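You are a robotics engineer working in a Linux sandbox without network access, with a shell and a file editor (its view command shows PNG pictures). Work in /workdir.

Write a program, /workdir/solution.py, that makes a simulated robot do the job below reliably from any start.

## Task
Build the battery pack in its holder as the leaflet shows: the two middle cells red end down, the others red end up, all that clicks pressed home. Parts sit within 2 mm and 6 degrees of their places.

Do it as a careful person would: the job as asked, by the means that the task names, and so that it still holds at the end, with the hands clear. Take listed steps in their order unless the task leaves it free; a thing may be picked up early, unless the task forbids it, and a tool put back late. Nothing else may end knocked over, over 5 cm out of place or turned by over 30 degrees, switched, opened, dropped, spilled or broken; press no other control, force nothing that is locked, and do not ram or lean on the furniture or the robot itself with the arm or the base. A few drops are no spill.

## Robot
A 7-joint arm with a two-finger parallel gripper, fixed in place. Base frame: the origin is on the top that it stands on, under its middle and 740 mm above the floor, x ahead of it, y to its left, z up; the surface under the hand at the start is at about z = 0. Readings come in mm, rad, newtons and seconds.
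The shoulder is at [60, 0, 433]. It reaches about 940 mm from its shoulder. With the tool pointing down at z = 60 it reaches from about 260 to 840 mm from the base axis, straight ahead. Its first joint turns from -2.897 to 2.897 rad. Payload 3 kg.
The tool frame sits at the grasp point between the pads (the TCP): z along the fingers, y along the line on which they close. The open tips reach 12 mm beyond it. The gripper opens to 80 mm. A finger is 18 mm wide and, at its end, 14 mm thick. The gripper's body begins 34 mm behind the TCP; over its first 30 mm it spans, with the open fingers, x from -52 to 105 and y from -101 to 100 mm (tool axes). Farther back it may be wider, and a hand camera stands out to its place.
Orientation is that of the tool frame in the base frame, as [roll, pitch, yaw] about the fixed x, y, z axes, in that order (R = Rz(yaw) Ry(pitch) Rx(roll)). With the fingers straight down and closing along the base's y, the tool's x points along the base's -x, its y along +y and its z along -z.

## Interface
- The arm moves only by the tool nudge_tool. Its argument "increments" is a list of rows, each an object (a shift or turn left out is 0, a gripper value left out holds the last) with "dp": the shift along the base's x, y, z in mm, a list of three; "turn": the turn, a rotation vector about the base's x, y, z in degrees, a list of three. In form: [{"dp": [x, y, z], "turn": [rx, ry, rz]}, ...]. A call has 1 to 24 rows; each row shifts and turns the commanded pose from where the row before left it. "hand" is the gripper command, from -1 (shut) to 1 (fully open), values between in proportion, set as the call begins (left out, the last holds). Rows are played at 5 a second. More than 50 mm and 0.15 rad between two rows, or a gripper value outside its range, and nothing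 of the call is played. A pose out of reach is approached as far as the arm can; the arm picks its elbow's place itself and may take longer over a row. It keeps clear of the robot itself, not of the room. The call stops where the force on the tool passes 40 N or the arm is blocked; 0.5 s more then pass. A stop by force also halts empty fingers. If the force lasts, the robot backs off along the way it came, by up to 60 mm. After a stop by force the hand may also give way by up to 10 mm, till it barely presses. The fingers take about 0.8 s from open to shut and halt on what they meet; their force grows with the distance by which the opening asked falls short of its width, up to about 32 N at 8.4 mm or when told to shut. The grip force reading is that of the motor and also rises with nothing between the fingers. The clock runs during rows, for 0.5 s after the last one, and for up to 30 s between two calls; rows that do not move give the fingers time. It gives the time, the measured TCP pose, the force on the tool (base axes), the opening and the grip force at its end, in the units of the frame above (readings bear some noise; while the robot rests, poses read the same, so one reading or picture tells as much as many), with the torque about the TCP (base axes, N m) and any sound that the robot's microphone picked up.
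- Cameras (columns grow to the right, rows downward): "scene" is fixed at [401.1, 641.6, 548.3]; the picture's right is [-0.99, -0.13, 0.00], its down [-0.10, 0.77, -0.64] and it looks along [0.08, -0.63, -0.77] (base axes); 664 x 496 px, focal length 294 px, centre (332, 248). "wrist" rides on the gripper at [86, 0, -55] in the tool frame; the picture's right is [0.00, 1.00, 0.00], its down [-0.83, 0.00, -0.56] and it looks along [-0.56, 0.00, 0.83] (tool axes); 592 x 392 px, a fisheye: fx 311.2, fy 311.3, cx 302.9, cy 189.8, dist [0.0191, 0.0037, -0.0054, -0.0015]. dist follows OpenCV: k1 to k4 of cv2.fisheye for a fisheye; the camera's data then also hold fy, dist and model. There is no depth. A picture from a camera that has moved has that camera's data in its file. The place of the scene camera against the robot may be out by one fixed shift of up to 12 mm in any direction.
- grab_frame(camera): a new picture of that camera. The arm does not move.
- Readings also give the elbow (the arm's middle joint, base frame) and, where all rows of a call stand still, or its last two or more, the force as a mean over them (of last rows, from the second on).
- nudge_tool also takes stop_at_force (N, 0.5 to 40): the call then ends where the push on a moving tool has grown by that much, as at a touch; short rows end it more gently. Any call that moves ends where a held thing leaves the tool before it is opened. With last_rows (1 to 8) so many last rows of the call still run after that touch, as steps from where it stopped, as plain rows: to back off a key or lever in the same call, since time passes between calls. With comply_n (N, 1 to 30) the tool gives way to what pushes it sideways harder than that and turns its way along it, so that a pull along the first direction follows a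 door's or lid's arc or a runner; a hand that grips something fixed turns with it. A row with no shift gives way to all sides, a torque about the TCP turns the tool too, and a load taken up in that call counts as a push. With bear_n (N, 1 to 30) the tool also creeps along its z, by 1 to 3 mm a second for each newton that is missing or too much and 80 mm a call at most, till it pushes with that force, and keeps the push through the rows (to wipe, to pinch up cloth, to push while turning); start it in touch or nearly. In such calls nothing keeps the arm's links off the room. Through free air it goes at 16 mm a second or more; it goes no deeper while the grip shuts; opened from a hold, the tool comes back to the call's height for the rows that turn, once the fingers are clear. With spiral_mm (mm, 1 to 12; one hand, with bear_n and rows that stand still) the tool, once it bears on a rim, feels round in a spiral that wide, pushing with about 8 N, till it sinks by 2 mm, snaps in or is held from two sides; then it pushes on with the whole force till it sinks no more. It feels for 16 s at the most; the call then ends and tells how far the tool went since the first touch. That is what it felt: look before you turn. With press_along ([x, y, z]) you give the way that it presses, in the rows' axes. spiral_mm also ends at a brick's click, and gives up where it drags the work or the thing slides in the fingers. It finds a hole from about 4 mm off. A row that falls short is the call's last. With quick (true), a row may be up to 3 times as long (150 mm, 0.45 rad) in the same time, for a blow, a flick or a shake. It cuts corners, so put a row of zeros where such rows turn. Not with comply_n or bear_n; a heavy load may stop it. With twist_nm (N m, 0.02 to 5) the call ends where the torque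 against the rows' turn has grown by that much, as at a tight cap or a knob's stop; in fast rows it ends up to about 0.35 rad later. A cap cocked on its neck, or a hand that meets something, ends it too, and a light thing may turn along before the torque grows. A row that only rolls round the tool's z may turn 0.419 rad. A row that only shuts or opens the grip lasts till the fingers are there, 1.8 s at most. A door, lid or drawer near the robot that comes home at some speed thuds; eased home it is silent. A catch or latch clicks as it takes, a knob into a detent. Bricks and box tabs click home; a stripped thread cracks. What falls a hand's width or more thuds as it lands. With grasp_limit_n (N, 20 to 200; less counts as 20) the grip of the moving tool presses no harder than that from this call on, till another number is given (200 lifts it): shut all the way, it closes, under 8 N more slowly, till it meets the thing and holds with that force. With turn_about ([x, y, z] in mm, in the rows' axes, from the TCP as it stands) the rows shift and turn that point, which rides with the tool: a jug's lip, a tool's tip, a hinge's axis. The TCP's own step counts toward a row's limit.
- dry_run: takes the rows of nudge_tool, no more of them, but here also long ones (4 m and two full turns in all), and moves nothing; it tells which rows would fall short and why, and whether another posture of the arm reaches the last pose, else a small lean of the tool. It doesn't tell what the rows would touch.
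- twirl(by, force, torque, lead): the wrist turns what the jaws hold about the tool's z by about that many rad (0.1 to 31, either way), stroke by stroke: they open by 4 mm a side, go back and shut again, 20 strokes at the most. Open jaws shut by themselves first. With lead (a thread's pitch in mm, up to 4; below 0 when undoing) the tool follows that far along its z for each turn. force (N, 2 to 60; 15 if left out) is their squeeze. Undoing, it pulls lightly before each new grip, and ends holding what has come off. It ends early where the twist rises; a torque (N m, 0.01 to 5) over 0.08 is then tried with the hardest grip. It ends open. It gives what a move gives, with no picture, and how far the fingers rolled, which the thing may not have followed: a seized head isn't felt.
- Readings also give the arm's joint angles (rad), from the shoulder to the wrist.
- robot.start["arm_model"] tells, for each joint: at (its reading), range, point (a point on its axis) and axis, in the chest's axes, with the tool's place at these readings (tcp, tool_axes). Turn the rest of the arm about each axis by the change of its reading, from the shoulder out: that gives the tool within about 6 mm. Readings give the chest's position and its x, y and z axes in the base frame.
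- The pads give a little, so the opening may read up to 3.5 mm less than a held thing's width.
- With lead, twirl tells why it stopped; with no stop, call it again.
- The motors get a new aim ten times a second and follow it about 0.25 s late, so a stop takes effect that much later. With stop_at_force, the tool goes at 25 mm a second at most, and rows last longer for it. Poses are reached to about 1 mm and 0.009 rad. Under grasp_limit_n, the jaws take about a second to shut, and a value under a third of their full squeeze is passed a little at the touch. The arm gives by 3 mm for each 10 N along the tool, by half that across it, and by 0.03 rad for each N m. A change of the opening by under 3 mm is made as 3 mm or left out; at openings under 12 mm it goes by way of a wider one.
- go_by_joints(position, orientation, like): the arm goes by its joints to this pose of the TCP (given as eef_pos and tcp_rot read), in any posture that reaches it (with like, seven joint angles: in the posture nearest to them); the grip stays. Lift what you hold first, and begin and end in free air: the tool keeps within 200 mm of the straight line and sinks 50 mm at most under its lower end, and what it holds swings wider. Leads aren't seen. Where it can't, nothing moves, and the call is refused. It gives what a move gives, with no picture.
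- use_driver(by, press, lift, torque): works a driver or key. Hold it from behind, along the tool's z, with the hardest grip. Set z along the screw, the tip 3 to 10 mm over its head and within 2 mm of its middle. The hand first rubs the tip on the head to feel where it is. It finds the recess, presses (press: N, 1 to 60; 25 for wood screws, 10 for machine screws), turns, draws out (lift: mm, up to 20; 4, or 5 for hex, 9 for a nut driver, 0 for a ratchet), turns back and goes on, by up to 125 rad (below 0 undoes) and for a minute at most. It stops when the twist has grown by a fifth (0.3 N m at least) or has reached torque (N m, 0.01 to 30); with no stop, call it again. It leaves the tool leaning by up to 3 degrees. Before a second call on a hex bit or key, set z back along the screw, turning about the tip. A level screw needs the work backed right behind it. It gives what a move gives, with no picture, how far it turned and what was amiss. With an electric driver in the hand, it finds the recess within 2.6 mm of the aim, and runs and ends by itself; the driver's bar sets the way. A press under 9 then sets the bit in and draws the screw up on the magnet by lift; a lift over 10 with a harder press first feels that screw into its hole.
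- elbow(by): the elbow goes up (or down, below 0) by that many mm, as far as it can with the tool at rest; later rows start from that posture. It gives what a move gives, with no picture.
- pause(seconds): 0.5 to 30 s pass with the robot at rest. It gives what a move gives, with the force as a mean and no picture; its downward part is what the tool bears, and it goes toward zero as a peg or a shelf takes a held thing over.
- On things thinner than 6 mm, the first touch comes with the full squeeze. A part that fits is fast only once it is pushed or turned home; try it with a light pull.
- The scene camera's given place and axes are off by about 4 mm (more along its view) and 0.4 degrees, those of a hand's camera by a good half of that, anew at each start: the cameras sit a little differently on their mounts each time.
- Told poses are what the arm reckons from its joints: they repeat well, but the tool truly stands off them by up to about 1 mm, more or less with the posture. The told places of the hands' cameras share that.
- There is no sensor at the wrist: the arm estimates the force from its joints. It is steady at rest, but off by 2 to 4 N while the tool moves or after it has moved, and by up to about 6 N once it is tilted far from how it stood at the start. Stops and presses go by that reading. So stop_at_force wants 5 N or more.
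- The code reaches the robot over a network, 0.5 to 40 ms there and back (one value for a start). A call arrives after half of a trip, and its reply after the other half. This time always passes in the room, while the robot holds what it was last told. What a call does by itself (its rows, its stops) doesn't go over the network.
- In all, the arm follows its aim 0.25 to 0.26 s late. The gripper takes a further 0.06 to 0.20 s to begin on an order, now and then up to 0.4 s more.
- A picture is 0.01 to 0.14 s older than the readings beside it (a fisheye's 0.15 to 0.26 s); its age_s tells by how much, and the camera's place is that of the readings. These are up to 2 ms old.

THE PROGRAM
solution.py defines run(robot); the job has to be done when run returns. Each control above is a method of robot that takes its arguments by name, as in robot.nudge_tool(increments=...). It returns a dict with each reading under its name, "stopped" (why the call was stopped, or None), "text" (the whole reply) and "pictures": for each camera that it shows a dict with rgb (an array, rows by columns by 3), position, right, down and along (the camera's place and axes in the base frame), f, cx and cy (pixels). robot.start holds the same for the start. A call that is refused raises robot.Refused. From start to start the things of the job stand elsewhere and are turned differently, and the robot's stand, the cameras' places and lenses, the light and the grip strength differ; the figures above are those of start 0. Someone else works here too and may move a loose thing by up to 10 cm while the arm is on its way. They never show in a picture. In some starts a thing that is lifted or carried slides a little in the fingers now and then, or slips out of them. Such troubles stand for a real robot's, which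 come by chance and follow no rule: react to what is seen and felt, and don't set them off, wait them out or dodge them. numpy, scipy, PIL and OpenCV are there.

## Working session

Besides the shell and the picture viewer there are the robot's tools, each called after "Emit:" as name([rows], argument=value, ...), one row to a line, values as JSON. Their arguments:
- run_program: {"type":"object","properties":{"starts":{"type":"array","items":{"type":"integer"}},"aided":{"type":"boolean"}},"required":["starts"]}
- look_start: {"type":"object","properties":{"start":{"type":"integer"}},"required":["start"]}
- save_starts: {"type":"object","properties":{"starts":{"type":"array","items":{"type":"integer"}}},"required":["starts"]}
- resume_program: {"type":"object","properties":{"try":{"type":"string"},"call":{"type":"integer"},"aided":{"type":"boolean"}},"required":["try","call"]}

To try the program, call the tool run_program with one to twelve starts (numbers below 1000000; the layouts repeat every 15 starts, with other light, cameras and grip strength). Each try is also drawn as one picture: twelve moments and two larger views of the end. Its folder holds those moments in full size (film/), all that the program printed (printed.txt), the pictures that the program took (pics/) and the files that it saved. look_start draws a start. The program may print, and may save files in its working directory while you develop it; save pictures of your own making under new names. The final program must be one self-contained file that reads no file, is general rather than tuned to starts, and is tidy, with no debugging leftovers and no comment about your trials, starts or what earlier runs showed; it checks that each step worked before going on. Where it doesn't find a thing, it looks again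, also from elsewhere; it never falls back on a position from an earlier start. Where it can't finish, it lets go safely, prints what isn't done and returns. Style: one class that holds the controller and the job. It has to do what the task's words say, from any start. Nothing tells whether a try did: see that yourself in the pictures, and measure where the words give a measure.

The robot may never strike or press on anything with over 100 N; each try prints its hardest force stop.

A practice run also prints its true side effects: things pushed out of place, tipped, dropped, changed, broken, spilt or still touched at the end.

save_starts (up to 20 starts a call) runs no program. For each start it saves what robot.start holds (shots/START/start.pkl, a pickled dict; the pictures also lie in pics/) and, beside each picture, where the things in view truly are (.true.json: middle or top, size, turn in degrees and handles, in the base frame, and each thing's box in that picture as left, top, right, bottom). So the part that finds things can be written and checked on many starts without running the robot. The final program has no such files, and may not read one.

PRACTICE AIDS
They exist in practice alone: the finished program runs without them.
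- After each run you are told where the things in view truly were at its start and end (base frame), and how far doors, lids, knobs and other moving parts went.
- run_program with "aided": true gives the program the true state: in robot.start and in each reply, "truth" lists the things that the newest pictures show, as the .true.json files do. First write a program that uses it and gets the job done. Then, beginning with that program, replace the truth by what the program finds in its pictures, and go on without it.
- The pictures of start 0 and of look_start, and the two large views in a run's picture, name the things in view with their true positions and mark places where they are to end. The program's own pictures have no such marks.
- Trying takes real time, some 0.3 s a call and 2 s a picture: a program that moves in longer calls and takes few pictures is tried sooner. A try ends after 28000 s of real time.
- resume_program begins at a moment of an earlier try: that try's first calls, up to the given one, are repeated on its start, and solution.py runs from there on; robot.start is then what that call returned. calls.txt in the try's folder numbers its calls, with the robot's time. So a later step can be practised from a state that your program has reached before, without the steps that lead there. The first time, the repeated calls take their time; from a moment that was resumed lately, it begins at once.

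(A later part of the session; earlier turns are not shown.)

View /workdir/runs/042_start160/film.png

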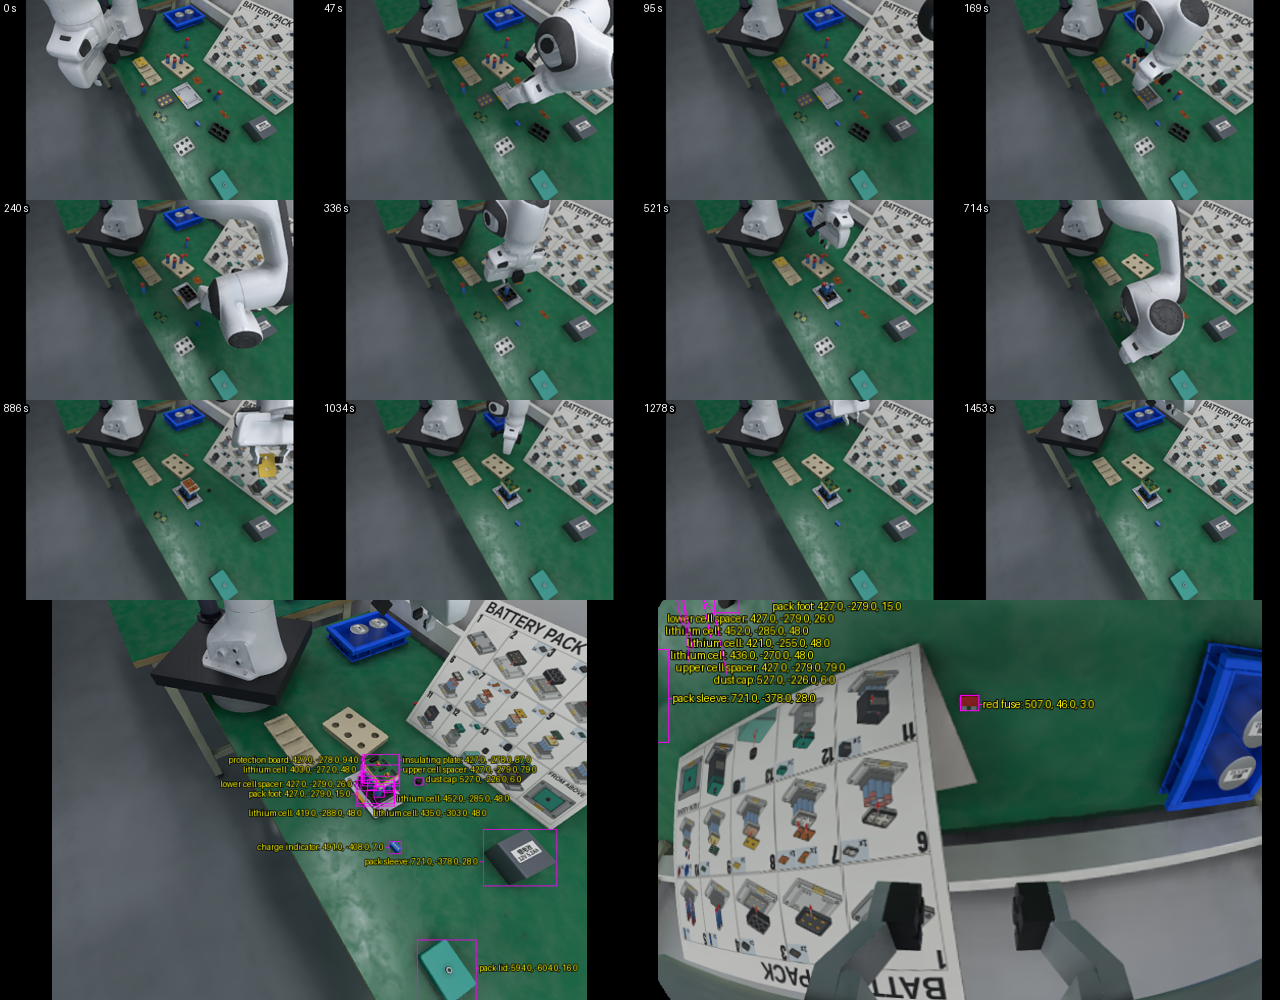

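View /workdir/runs/042_start163/film.png

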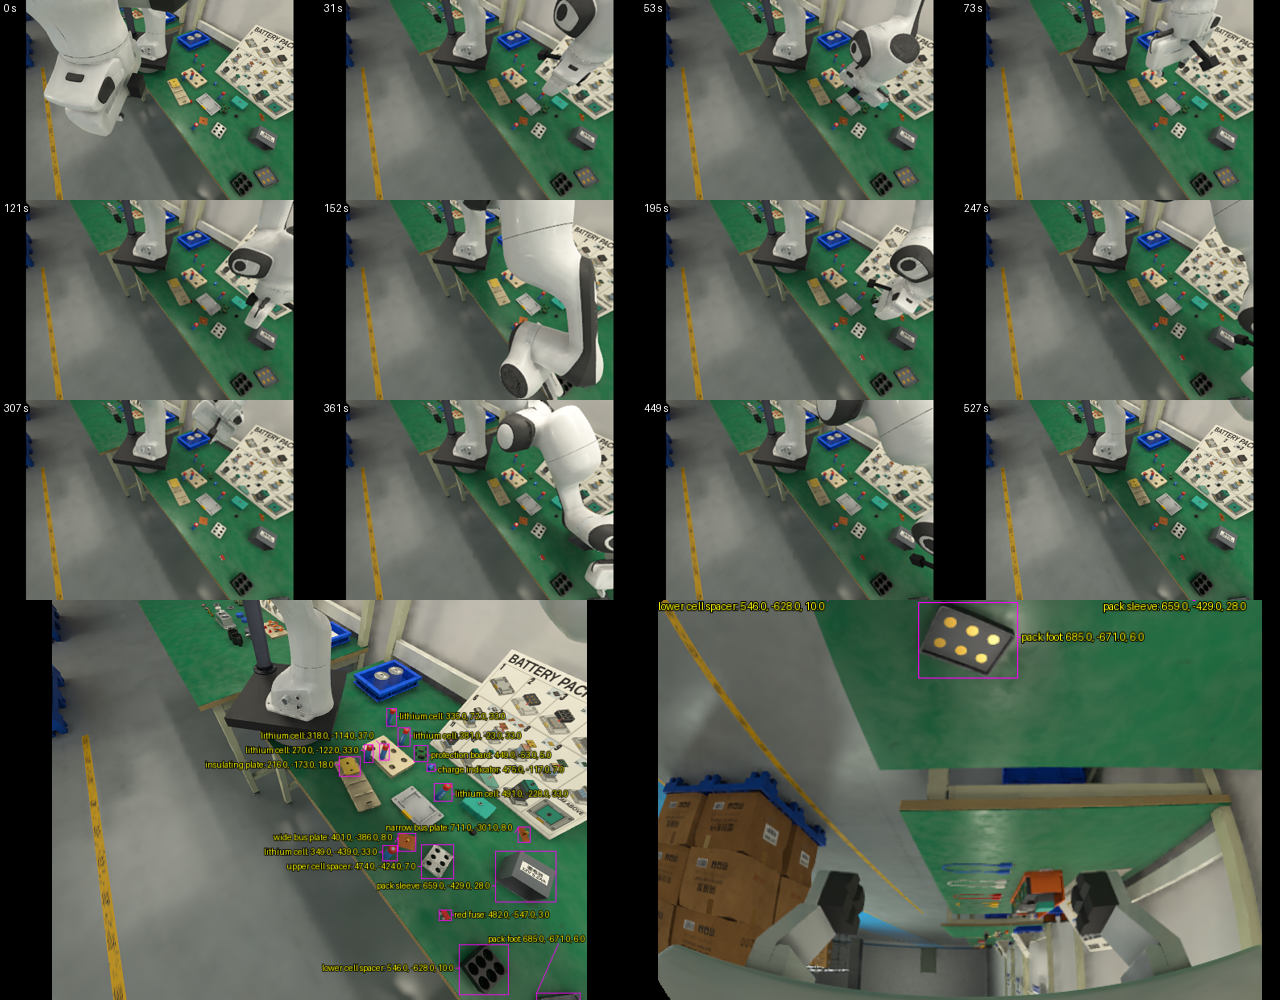

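```bash
cd /workdir && cat src/00_head.py src/40_arm.py src/50_grasps.py && sed -n 1,330p src/60_builder.py
```

```text
"""Builds the battery pack in its holder. Lengths are in mm, poses are 4 x 4 matrices."""
from functools import cache
from types import SimpleNamespace

import cv2
import numpy as np
from numpy.linalg import inv, norm
from scipy.ndimage import distance_transform_edt, grey_dilation
from scipy.spatial import ConvexHull, cKDTree
from scipy.spatial.transform import Rotation

X, Y, Z = np.eye(3)
FACETS = np.array([[np.cos(a), np.sin(a), 0] for a in np.arange(24) * np.pi / 12] + [Z, -Z])
OPPOSITE = (FACETS @ FACETS.T).argmin(1)
QUARTERS = Rotation.create_group("O").as_matrix()   # the 24 turns of a cube
CAMERA, SIGHT = np.array([85.65, 0, -54.6]), np.array([-.5622, 0, .827])   # the wrist camera, in the tool's frame
BACK = 60     # how far behind a grasp the hand stops for a last look
WALL = 500    # how far behind the holder the wall stands
EDGE = 235    # how far in front of it the bench ends
STIFFNESS = 3   # of the arm, in N/mm

# A colour is a set of strokes in the plane of log(red / green), log(blue / green):
# from, to, width, and the least and most log brightness.
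HUES = {
    "bench": [(-.17, -.11, -.55, -.23, .06, 3.75, 5.3), (-.55, -.23, -1.6, -.37, .08, 3.3, 4.9)],
    "pcb": [(-.2, -.14, -.4, -.27, .06, 4.3, 5.3), (-.35, -.32, -1.1, -.52, .09, 3.2, 4.9)],
    "chip": [(0, .03, -.12, -.02, .1, 2, 4.5), (0, .03, -.5, -.24, .11, 2, 4.1)],
    "lamp": [(-.25, -.1, -.35, .3, .2, 4.4, 6)],
    "black": [(0, .03, -.12, -.02, .1, 2, 4.35), (0, .03, -.5, -.2, .11, 2, 3.55)],
    "slate": [(-.02, .03, -.12, .06, .09, 3.4, 4.85), (-.1, .06, -.38, -.08, .09, 3.1, 4.15)],
    "white": [(0, 0, -.06, .02, .075, 4.3, 6), (-.05, 0, -.2, -.08, .05, 3.9, 4.6)],
    "wood": [(.05, -.13, .02, -.2, .07, 4, 5.6)],
    "red": [(.42, -.03, 1.3, -.15, .22, 3, 5.4)],
    "blue": [(-.2, .27, -.9, .33, .18, 3, 5.2), (-.4, .5, -.9, .6, .2, 3, 5.2)],
    "copper": [(.27, -.36, .55, -.55, .12, 3.5, 5.7)],
    "gold": [(0, -.45, .15, -.7, .2, 3.6, 5.7), (.2, -.6, .65, -1.15, .19, 3, 5.5)],
    "yellow": [(.1, -.42, .2, -1.6, .13, 3.8, 5.6)],
    "teal": [(-.5, -.03, -1.5, -.13, .07, 3.4, 5.3)],
}
COLOURS = list(HUES)


# ---------------------------------------------------------------- kinematics

def make_arm(start):
    model, chest = start["arm_model"], pose(np.transpose(start["chest axes"]), start["chest position"])
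    axes = unit(np.array(model["axis"]) @ chest[:3, :3].T)
    home = chest @ pose(Rotation.from_matrix(np.transpose(model["tool_axes"])).as_matrix(), model["tcp"])
    low, high = np.transpose(model["range"]) + [[.06], [-.05]]
    low[3] = .52
    return SimpleNamespace(at=np.array(model["at"]), low=low, high=high, points=apply(chest, model["point"]),
                           axes=axes, cross=np.cross(np.eye(3), axes[:, None]), home=home)


def forward(arm, q):
    """For rows of joint angles: the tool's poses, and a point on each joint's axis and its direction."""
    T, points, axes = np.tile(np.eye(4), (len(q), 1, 1)), [], []
    for point, axis, K, a in zip(arm.points, arm.axes, arm.cross, (q - arm.at).T[:, :, None, None]):
        points.append(T[:, :3, :3] @ point + T[:, :3, 3])
        axes.append(T[:, :3, :3] @ axis)
        T[:, :3, :3] = T[:, :3, :3] @ (np.eye(3) + np.sin(a) * K + (1 - np.cos(a)) * (K @ K))
        T[:, :3, 3] = points[-1] - T[:, :3, :3] @ point
    return T @ arm.home, np.stack(points, 1), np.stack(axes, 1)


def inverse(arm, poses, seed=None):
    """Joint angles for poses of the tool, with the elbow up, and whether they reach them."""
    middle = (arm.low[6] + arm.high[6]) / 2
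    if seed is None:
        q = np.tile([0, .5, 0, 2, 0, .7, 0], (len(poses), 1))
        q[:, 0] = np.arctan2(poses[:, 1, 3], poses[:, 0, 3] - arm.points[0, 0])
        q[:, 6] = q[:, 0] - np.arctan2(-poses[:, 0, 1], poses[:, 1, 1])
    else:
        q = np.broadcast_to(seed, (len(poses), 7))
    ease, endless, rounds = np.array([1, 1, .35, 1, 1, 1, 1]), np.array([0] * 6 + [99]), 40 if seed is None else 14
    for k in range(rounds):
        T, points, axes = forward(arm, q)
        error = np.hstack([(poses - T)[:, :3, 3] / 300, np.cross(T[:, :3, :3], poses[:, :3, :3], axis=1).sum(2) / 2])
        J = np.concatenate([np.cross(axes, T[:, None, :3, 3] - points) / 300, axes], 2).transpose(0, 2, 1) * ease
        wish = -q * [0, 0, .5, 0, .05, 0, 0] * (k < rounds - 14)
        rest = np.linalg.solve(J @ J.transpose(0, 2, 1) + 1e-3 * np.eye(6), error[..., None] - J @ wish[..., None])
        step = ((J.transpose(0, 2, 1) @ rest)[..., 0] + wish) * ease
        q = np.clip(q + step / np.maximum(1, abs(step).max(1, keepdims=True) / .3), arm.low - endless, arm.high + endless)
    if seed is None:
        q[:, 6] = (q[:, 6] - middle + np.pi) % (2 * np.pi) - np.pi + middle
    reached = (norm(error, axis=1) < .003) & ((T * poses)[:, :3, :3].sum((1, 2)) > 2)
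    spare = np.minimum(q - arm.low, arm.high - q).min(1)
    return np.clip(q, arm.low, arm.high), reached & (spare > (.04 if seed is None else -1e-6))


def tool_turn(heading, tilt=0):
    """The fingers down and the camera looking along a heading; a tilt swings the fingers that way."""
    return turn(Z, heading) @ turn(Y, -tilt) @ np.diag([-1., 1, -1])


def pinches(name, T, floor):
    """The ways to pinch a part from above: tool poses in the part's frame, with their width and merit."""
    shape, found = SHAPES[name], [(np.zeros((0, 4, 4)), [], [], [])]
    for x, y, w, h, r, z0, z1 in [s[1:] for s in HANDLES.get(name, [])] or shape.size[:1]:
        centre, half, curved = np.array([x, y, (z0 + z1) / 2]), np.array([w, h, z1 - z0]) / 2, h == 2 * r
        for axis in FACETS[:24] if curved else FACETS[[0, 6, 12, 18, 24, 25]]:
            width = w if curved else 2 * half @ abs(axis)
            if width > 76 or abs(T[2, :3] @ axis) > .47 or (name == "fuse" and axis[2]):
                continue
            first = X if axis[2] else Z
            second = np.cross(axis, first)
            extent = half @ abs(first), 1.5 if curved else half @ abs(second) - .5 * r
            face = grid(*[(np.arange(n) + .5) / n * 2 - 1 for n in np.clip(np.int32(extent) * 4, 4, 40)]) * extent
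            patch = 4 * np.prod(extent) / len(face) * (3 if curved else 1)
            for swing in np.arange(0, 360, 7.5):
                c, s = np.cos(np.radians(swing)), np.sin(np.radians(swing))
                along, across = c * first + s * second, c * second - s * first
                if T[2, :3] @ along > -.48:
                    continue
                u, v = face @ [-s, c], face @ [c, s]
                offsets = np.unique(np.round(np.linspace(-1, 1, 9) * u.max() / 3)) * 3
                under, up = abs(u - offsets[:, None]) < 8.7, T[2, :3]
                depth = np.where(under, v, 99).min(1)[:, None] + [3, 4, 5.5, 7, 9, 11, 13, 16, 20, 25] - 12.6
                tips = (apply(T, centre)[2] + offsets * (up @ across) + 12.3 * (up @ along) - 9 * abs(up @ across)
                        - (width / 2 + 20) * abs(up @ axis))
                depth = np.c_[depth, (tips - floor - 1.2) / -(up @ along)]
                firm = under * np.clip((10 - abs(u - offsets[:, None])) / 4, .5, 1)
                area = patch * (firm[:, None] * (abs(v - depth[..., None] - 2) < 10.2)).sum(2)
                i, j = np.nonzero((area > 3) & (depth <= depth[:, -1:]))
                G = np.tile(pose(np.c_[across, axis, along]), (len(i), 1, 1))
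                G[:, :3, 3] = centre + np.outer(offsets[i], across) + np.outer(depth[i, j], along)
                lever = abs((G[:, :3, 3] - shape.middle) @ across)
                merit = .6 * np.log(np.minimum(area[i, j], 200)) - lever / 50 - abs(offsets[i]) / 60 - .5 * (width > 70)
                found.append((G, np.full(len(i), width), np.full(len(i), swing), merit - T[2, :3] @ along - 3 * abs(T[2, :3] @ axis)))
    return [np.concatenate(column) for column in zip(*found)]


def corner_pinches(name, T, floor):
    """The like for pinches from any side, at whatever sticks out. The part may turn as the fingers close."""
    shape, flat, found = SHAPES[name], level(SHAPES[name], T), []
    if angle(flat, T) > 15:   # the hand can't lean that far with the part, which then topples when it is put down
        flat = T
    points = apply(flat, (make_shape(HANDLES[name][-1:]) if name in HANDLES else shape).skin)
    for heading, tilt, depth in grid(range(0, 360, 15), np.arange(-30, 53, 7.5), (3.4, 6, 10)):
        R = tool_turn(heading, tilt)
        local = points @ turn(Z, heading)
        tip = turn(Z, heading) @ (local.min(0) + local.max(0)) / 2
        tip[2] = max(points[:, 2].max() - depth, floor + 1.2) + 9 * abs(R[2, 0])
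        width = np.ptp(local[:, 1])
        if width < 70:
            found.append((inv(flat) @ pose(R, tip - 12.3 * R[:, 2]), width, -tilt, depth / 10 - width / 8 + R[2, 2] ** 2))
    return [np.array(column) for column in zip(*found)] or pinches(name, T, floor)


# ---------------------------------------------------------------- the controller and the job

class PackBuilder:
    """Finds the parts with the wrist camera and builds the pack from them, checking each step."""

    def __init__(self, robot):
        self.robot, self.arm, self.rng = robot, make_arm(robot.start), np.random.default_rng(0)
        self.mount, self.gains, self.held, self.bench, self.failures = np.eye(4), np.ones(3), None, 0., 0
        self.clicked = False   # whether the part of the present step was heard to go home
        self.things = [SimpleNamespace(name=name, shape=SHAPES[name], T=None, last=None, sure=True,
                                       loose=name not in FURNITURE) for name in SEARCH_ORDER]
        self.holder, self.leaflet = self.named("holder")[0], self.named("leaflet")[0]
        self.named("plinth")[0].T = np.eye(4)
        self.read(robot.start)
        self.aim = self.tcp

    def named(self, name):
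        return [thing for thing in self.things if thing.name == name]

    def known(self, *without):
        return [t for t in self.things if t.T is not None and not any(t is other for other in without)]

    def loose(self, *without):
        return [thing for thing in self.known(*without) if thing.loose]

    def scenery(self, *without):
        return [(thing.shape, thing.T) for thing in self.known(*without)]

    # ------------------------------------------------------------ moving

    def read(self, reply):
        self.reply, self.q, self.opening = reply, np.array(reply["joint angles"]), reply["gripper_width"]
        self.tcp = pose(Rotation.from_euler("xyz", reply["tcp_rot"]).as_matrix(), reply["eef_pos"])
        self.force, heard = np.array(reply["ft_force"]), str(reply.get("heard"))
        if "snap" in heard or "pop" in heard:
            self.clicked = heard.rfind("snap") > heard.rfind("pop")
        if self.held:
            self.held.T = self.tcp @ self.held.in_hand

    def call(self, control, **arguments):
        """Works a control of the robot; tells why it stopped early, if it did."""
        self.read(getattr(self.robot, control)(**arguments))
        thing, stopped = self.held, self.reply["stopped"]
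        if thing and (self.opening < .3 * thing.width or "left the tool" in (stopped or "")):
            self.held, self.aim = None, self.tcp
            self.forget(thing)
            raise RuntimeError(f"the {thing.name} slipped out of the fingers")
        return stopped

    def slide(self, T, speed=150, **options):
        """Goes to a pose in a straight line; tells whether nothing stopped it."""
        shift, spin = T[:3, 3] - self.aim[:3, 3], np.degrees(rotvec(T[:3, :3] @ self.aim[:3, :3].T))
        count = int(max(norm(shift) / (speed / 5), norm(spin) / 6)) + 1
        rows = [{"dp": (shift / count).tolist(), "turn": (spin / count).tolist()}] * count
        stopped = any(self.call("nudge_tool", increments=rows[i:i + 24], **options) for i in range(0, count, 24))
        way = unit(shift)
        self.aim = shifted(T, way * (way @ (self.tcp[:3, 3] - T[:3, 3]))) if stopped else T
        return not stopped

    def grip(self, opening):
        """Sets the fingers' opening; tells whether nothing stopped them."""
        stopped = self.call("nudge_tool", increments=[{"dp": [0, 0, 0]}] * 3, hand=min(opening, 80) / 40 - 1)
        if "force" in (stopped or ""):
            self.aim = self.tcp
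        return not stopped

    def hand(self):
        return hand_shape(round(self.opening), round(self.opening))

    def obstacles(self, around, *without, reach=330):
        """Surface points of the known things near a place."""
        points = np.vstack([apply(T, shape.skin) for shape, T in self.scenery(self.held, *without)])
        return points[norm(points[:, :2] - around[:2], axis=1) < reach]

    def reach(self, poses, seed=None):
        """Joint angles for poses, and whether the arm gets there clear of the leaflet and the wall."""
        q, good = inverse(self.arm, poses, seed)
        return q, good & self.arm_clear(q)

    def arm_clear(self, q, margin=10):
        """Whether the arm keeps off the wall, the leaflet, the plinth and what stands on the bench."""
        if self.holder.T is None:
            return np.ones(len(q), bool)
        tool, joints, _ = forward(self.arm, q)
        elbow, wrist, tip = joints[:, 3], joints[:, 5], tool[:, :3, 3]
        balls = np.stack([elbow, (elbow + wrist) / 2, (elbow + 3 * wrist) / 4, wrist, tip - 200 * tool[:, :3, 2], tip], 1)
        near = apply(inv(self.holder.T), balls)
        good = (near[..., 1] < WALL - 100 - margin).all(1)
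        good &= (near[:, :5, 2] > np.where(norm(near[:, :5, :2], axis=2) < 120, 180, 115) + margin).all(1)
        for thing in self.leaflet, self.named("plinth")[0]:
            if thing.T is not None:
                good &= (distance(thing.shape, apply(inv(thing.T), balls[:, 2:5])) > 70 + margin).all(1)
        return good

    def room(self, poses, most, floor=0):
        """How near the hand and what it holds come to the bench or to other things, at each pose."""
        points = self.obstacles(poses[len(poses) // 2, :3, 3], reach=2000)
        bodies = [(self.hand(), poses)] + ([(self.held.shape, poses @ self.held.in_hand)] if self.held else [])
        points = points[points[:, 2] > min(bottom(shape, at).min() for shape, at in bodies) - most]
        return np.min([np.minimum(clearance(shape, at, points, most), bottom(shape, at) - floor) for shape, at in bodies], 0)

    def travel(self, T, detour=True):
        """Goes to a pose in free air by the joints, rising and keeping off the plinth as far as is needed."""
        (goal,), _ = inverse(self.arm, T[None])
        least = 18. if self.held or norm((T - self.tcp)[:2, 3]) < 40 else 80.
        tightest = min(self.room(np.array([self.tcp, T]), 6.).min() - 1.5, 3)
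        for out, height in grid([0, 60], [0, 60, 90, 120, 150, 190, 230, 280, 340, 420]):
            ends = np.array([shifted(P, Z * max(height - P[2, 3], 0) + X * out * (P[0, 3] < 330)) for P in (self.tcp, T)])
            (up, over), _ = inverse(self.arm, ends, np.array([self.q, goal]))
            path = np.linspace(up, over, int(abs(over - up).max() / .04) + 3)
            lifts = np.vstack([np.linspace(self.q, up, 8), np.linspace(over, goal, 8)])
            if (self.arm_clear(path, 0).all() and self.room(forward(self.arm, path)[0], 18., least - 18).min() >= 18
                    and self.room(forward(self.arm, lifts)[0], 6.).min() >= tightest):
                legs = int((abs(over - up) / ([.8] * 6 + [2.4])).max()) + 1
                stops = [up, *np.linspace(up, over, legs + 1)[1:], goal]
                if all(self.swing(q) for q, before in zip(stops, [self.q] + stops) if abs(q - before).max() > .004):
                    return
        if not detour:
            raise RuntimeError("no free way was found for the arm")
        self.travel(pose(tool_turn(0), (450, 0, 400)), False)
        self.travel(T, False)

    def swing(self, q):
        """Goes to a posture; tells whether the robot agreed to."""
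        T = forward(self.arm, q[None])[0][0]
        try:
            stopped = self.call("go_by_joints", position=T[:3, 3].tolist(), like=q.tolist(),
                                orientation=Rotation.from_matrix(T[:3, :3]).as_euler("xyz").tolist())
        except self.robot.Refused:
            return angle(T, self.aim) < 20 and self.slide(T, 25, stop_at_force=10)
        self.aim = self.tcp if stopped else T
        if stopped:
            raise RuntimeError(f"the arm was stopped on its way: {stopped}")
        return True

    # ------------------------------------------------------------ looking

    def look(self):
        self.call("pause", seconds=.5)
        picture = self.robot.grab_frame(camera="wrist")["pictures"]["wrist"]
        return make_view(picture, self.mount, self.gains, (self.hand(), self.tcp))

    def look_at(self, point, distance, heading=None, tilt=-10, unlike=None, side=None):
        """A picture of a point from about this distance, heading and tilt, from unlike another view, or from a side."""
        radial = np.degrees(np.arctan2(point[1], point[0] - 60))
        turns, tilts, ranges = grid(np.arange(-150, 181, 30), np.arange(-58, 39, 12), [1, 1.25, 1.6]).T
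        R = np.array([tool_turn(radial + a, b) for a, b in zip(turns, tilts)])
        eyes = point - R @ SIGHT * distance * ranges[:, None]
        poses, ways = np.array([pose(r, eye - r @ CAMERA) for r, eye in zip(R, eyes)]), unit(eyes - point)
        q, good = self.reach(poses)
        good &= self.room(poses, 30.) >= 30
        cost = abs(tilts - tilt) / 20 + 4 * ranges + abs(q - self.q).sum(1) / 3 + 100 * ~good
        for shape, T in self.scenery():
            if shape.radius > 30 and overlap(SHAPES["cap"], pose(p=point), [(shape, T)]) < 1:
                cost += 6 * (cast(shape, T, point, ways)[0] < distance)
        if heading is not None:
            cost += abs(turns - heading) / 10
        if unlike:
            cost += 15 * np.maximum(ways @ unit(unlike.T[:3, 3] - point) - .75, 0)
        if side is not None:
            cost += 20 * np.maximum(.65 - ways @ side, 0)
        if cost.min() < 100:
            self.travel(poses[cost.argmin()])
        return self.look()

    def look_twice(self, point, distance=185, tilt=-10, side=None):
        first = self.look_at(point, distance, tilt=tilt, side=side)
        return [first, self.look_at(point, distance, tilt=tilt, unlike=first)]

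    def forget(self, thing):
        if thing.T is not None:
            thing.T, thing.last, thing.sure = None, apply(thing.T, thing.shape.middle), False

    def find(self, name, views, around=None):
        """Searches views for the missing things of a name; one that got lost may lie any way up."""
        shape = SHAPES[name]
        for _ in range(3):
            missing, others = [thing for thing in self.named(name) if thing.T is None], self.scenery()
            if not missing:
                return
            before, usual = len(missing), all(thing.sure for thing in missing)
            backdrops, groups, results = [backdrop(view, others) for view in views], 6 if name == "holder" else 1, []
            for rests in filter(None, (RESTS[name][:1], [] if usual else RESTS[name][1:])):
                guesses = candidates(shape, rests, self.places(shape, around), backdrops, groups * (2 * before + 1))
                for k in range(groups):
                    results += refine(shape, guesses[k::groups], backdrops, others, self.rng, None, name in LEANING or not usual)
            filled = [(FILLED_SLEEVE, thing.T) for thing in self.loose() if thing.name == "sleeve"]
            for score, T in sorted(results, key=lambda result: -result[0]):
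                if missing and score > LEAST.get(name, .4) and overlap(shape, T, self.scenery() + filled) < 8:
                    missing.pop().T = T
            if len(missing) == before:
                return

    def places(self, shape, around=None):
        """A grid of the places, on the bench and on the pack, where a shape may lie."""
        gap = np.clip(np.sort(shape.high - shape.low)[1] / 3.5, 5, 18)
        if self.holder.T is None:
            places = grid(np.arange(0, 850, gap), np.arange(-800, 800, gap), [0])
            return places[abs(norm(places, axis=1) - 550) < 270]
        places = apply(self.holder.T, grid(np.arange(-600, 600, gap), np.arange(-240, 330, gap), [0]))
        for thing in self.known():
            if thing.name in ("plinth", "leaflet", "bin"):
                places = places[distance(thing.shape, apply(inv(thing.T), places + 80 * Z)) > 0]
        pack = np.vstack([apply(t.T, t.shape.skin) for t in self.known() if not t.loose and t.shape.radius < 80])
        tops = places[norm(places - self.holder.T[:3, 3], axis=1) < 50]
        tops[:, 2] = [pack[norm(pack[:, :2] - top[:2], axis=1) < 8, 2].max(initial=0) for top in tops]
        places = np.vstack([places, tops[tops[:, 2] > 14]])
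        return places if around is None else places[norm((places - around)[:, :2], axis=1) < 190]

    def find_holder(self):
        """Finds the holder and the leaflet behind it, and calibrates the camera on the holder."""
        self.slide(shifted(self.tcp, Z * max(400 - self.tcp[2, 3], 0)))
        views = []
        for headings, tilt in ((60, 0, -60), -8), ((-90, -30, 30, 90), -20):
            if self.holder.T is None:
                for heading in headings:
                    self.travel(pose(tool_turn(heading, tilt), (430, 0, 430)))
                    views.append(self.look())
                self.balance(views)
                self.find("holder", views)
        if self.holder.T is None:
            raise RuntimeError("the holder was not found")
        middle = self.holder.T[:3, 3]
        views.append(self.look_at(apply(self.holder.T, (0, 120, 0)), 480, tilt=-34))
        self.leaflet.T, self.named("bin")[0].T = find_leaflet(self.holder.T, views), self.holder.T
        for heading, tilt, distance in (90, 2, 230), (90, -34, 240), (0, -34, 240), (0, 2, 230), (-90, -34, 240), (-90, 2, 230):
            views.append(self.look_at(middle, distance, heading, tilt))
        self.mount, self.holder.T = calibrate(self.holder.shape, self.holder.T, views)
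        self.bench = self.holder.T[2, 3]
        self.balance(views)
        self.leaflet.T = find_leaflet(self.holder.T, views)

    def balance(self, views):
        """Takes the colour cast out of these and all later views, by the holder's white or else by what is brightest."""
        if self.holder.T is None:
            pixels = np.vstack([view.rgb.reshape(-1, 3) for view in views])
            whites, usual = pixels[pixels.min(1) >= np.percentile(pixels.min(1), 98)], [.983, 1, .984]
        else:
            spots = apply(self.holder.T, grid([-57, -50, 50, 57], range(-25, 26, 5), [10]))
            whites, usual = np.vstack([lookup(view.rgb, project(view, spots)) for view in views]), [.963, 1, 1.033]
        gains = np.clip(usual / np.median((whites + 1) / (whites[:, 1:2] + 1), 0), .8, 1.25)
        self.gains = self.gains * gains
        for view in views:
            recolour(view, gains)

    def survey(self, close=False):
        """Searches pictures of the whole bench for all that is missing or no longer where it was."""
        xs, ys = (range(-400, 401, 200), (-150, 10, 170)) if close else (range(-375, 376, 250), (-95, 115))
        spots = [(x, y, 0) for k, x in enumerate(xs) for y in ys[::SIDES[k % 2]]]
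        spots = apply(self.holder.T, spots + self.rng.uniform(-30, 30, (len(spots), 3)) * [close, close, 0])
        views = [self.look_at(spot, 330 if close else 400, tilt=-28) for spot in spots]
        for thing in self.loose():
            others = self.scenery(thing)
            near = nearest_views([backdrop(view, others) for view in views], apply(thing.T, thing.shape.middle), 3)
            if quality(thing.shape, thing.T, near, others) < .6 * LEAST.get(thing.name, .4):
                self.forget(thing)
        for name in dict.fromkeys(SEARCH_ORDER):
            self.find(name, views)

    def search(self, thing):
        """Looks for a thing round where it was last, then all over the bench."""
        self.forget(thing)
        thing.sure = False
        if thing.last is not None:
            self.find(thing.name, self.look_twice(thing.last * [1, 1, 0], 330, -28), thing.last)
        for close in False, True:
            if thing.T is None:
                self.survey(close)
        if thing.T is None:
            raise RuntimeError(f"the {thing.name} was not found")

    def identify(self, thing, views):
        """Fits a thing anew to close views, in each way that it may lie; tells whether they bear it out."""
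        shape, others, rests = thing.shape, self.scenery(thing), None if thing.sure else RESTS[thing.name]
        results = refine(shape, [thing.T], [backdrop(view, others) for view in views], others, self.rng, rests, True)
        if not results or results[0][0] < LEAST.get(thing.name, .4):
            return False
        T, mark = results[0][1], MARKS.get(thing.name)
        if mark:
            twin = T @ nudged(np.eye(4), np.r_[0, 0, 0, np.pi * mark.axis], shape.middle)
            T = max(T, twin, key=lambda P: contrast(mark, P, views))
        thing.T = self.levelled(thing, T, views)
        return True

    def locate(self, thing):
        """Measures a loose thing's pose from close by, from two sides and from that of its mark."""
        mark = MARKS.get(thing.name)
        for _ in range(3):
            if thing.T is not None:
                middle, on_edge = apply(thing.T, thing.shape.middle), thing.name in ONE_SIDED and abs(thing.T[2, 2]) < .5
                views = self.look_twice(middle, side=thing.T[:3, 2] if on_edge else None)
                while self.identify(thing, views):
                    side = thing.T[:3, :3] @ mark.faces if mark else -Z
                    if side[2] < -.7 or len(views) > 4 or any(facing(mark, thing.T, view) > .4 for view in views):
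                        thing.sure = not mark
                        return
                    views.append(self.look_at(middle, 185, side=side))
            self.search(thing)
        raise RuntimeError(f"the {thing.name} could not be made out")

    def levelled(self, thing, T, views):
        """A pose fitted anew as lying flat, if it nearly does."""
        shape, flat = thing.shape, level(thing.shape, T)
        if angle(flat, T) > 3.5:
            return T
        above = bottom(shape, flat) - self.bench
        prior, spread = (shifted(flat, -Z * above), .08) if above < 2.5 else (flat, 2)
        return fit(shape, flat, views, self.scenery(thing), prior, [3, 3, spread, .1, .1, 5], (3, 2))

    # ------------------------------------------------------------ planning

    def hand_room(self, poses, widths, gaps, points):
        """How near fingers that close on these widths, and the padded hand, come to the bench or the points."""
        room = np.zeros(len(poses))
        for width, gap in {*zip(widths, gaps)}:
            hand, these = hand_shape(round(width) + 3, min(round(width + 2 * gap), 80), 4), (widths == width) & (gaps == gap)
            room[these] = np.minimum(clearance(hand, poses[these], points, 6.), 2 * (bottom(hand, poses[these]) - self.bench))
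        return room

    def usable(self, thing, G, widths, merit, ignore=(), judge=None):
        """Those of the best pinches that the hand can take where the thing lies: (row, gap, worth), best first."""
        points, own = self.obstacles(thing.T[:3, 3], thing, *ignore), apply(thing.T, thing.shape.skin)
        merit = merit + self.failures * .2 * np.sin(G[:, :3, :3].reshape(-1, 9) @ self.rng.normal(0, 2, 9))
        order = np.argsort(-merit)
        order = order[bottom(hand_shape(0, 0, 4), thing.T @ G[order]) > self.bench + 1]
        for chunk in np.array_split(order, len(order) // 400 + 1):
            poses = thing.T @ G[chunk]
            q, good = self.reach(poses)
```

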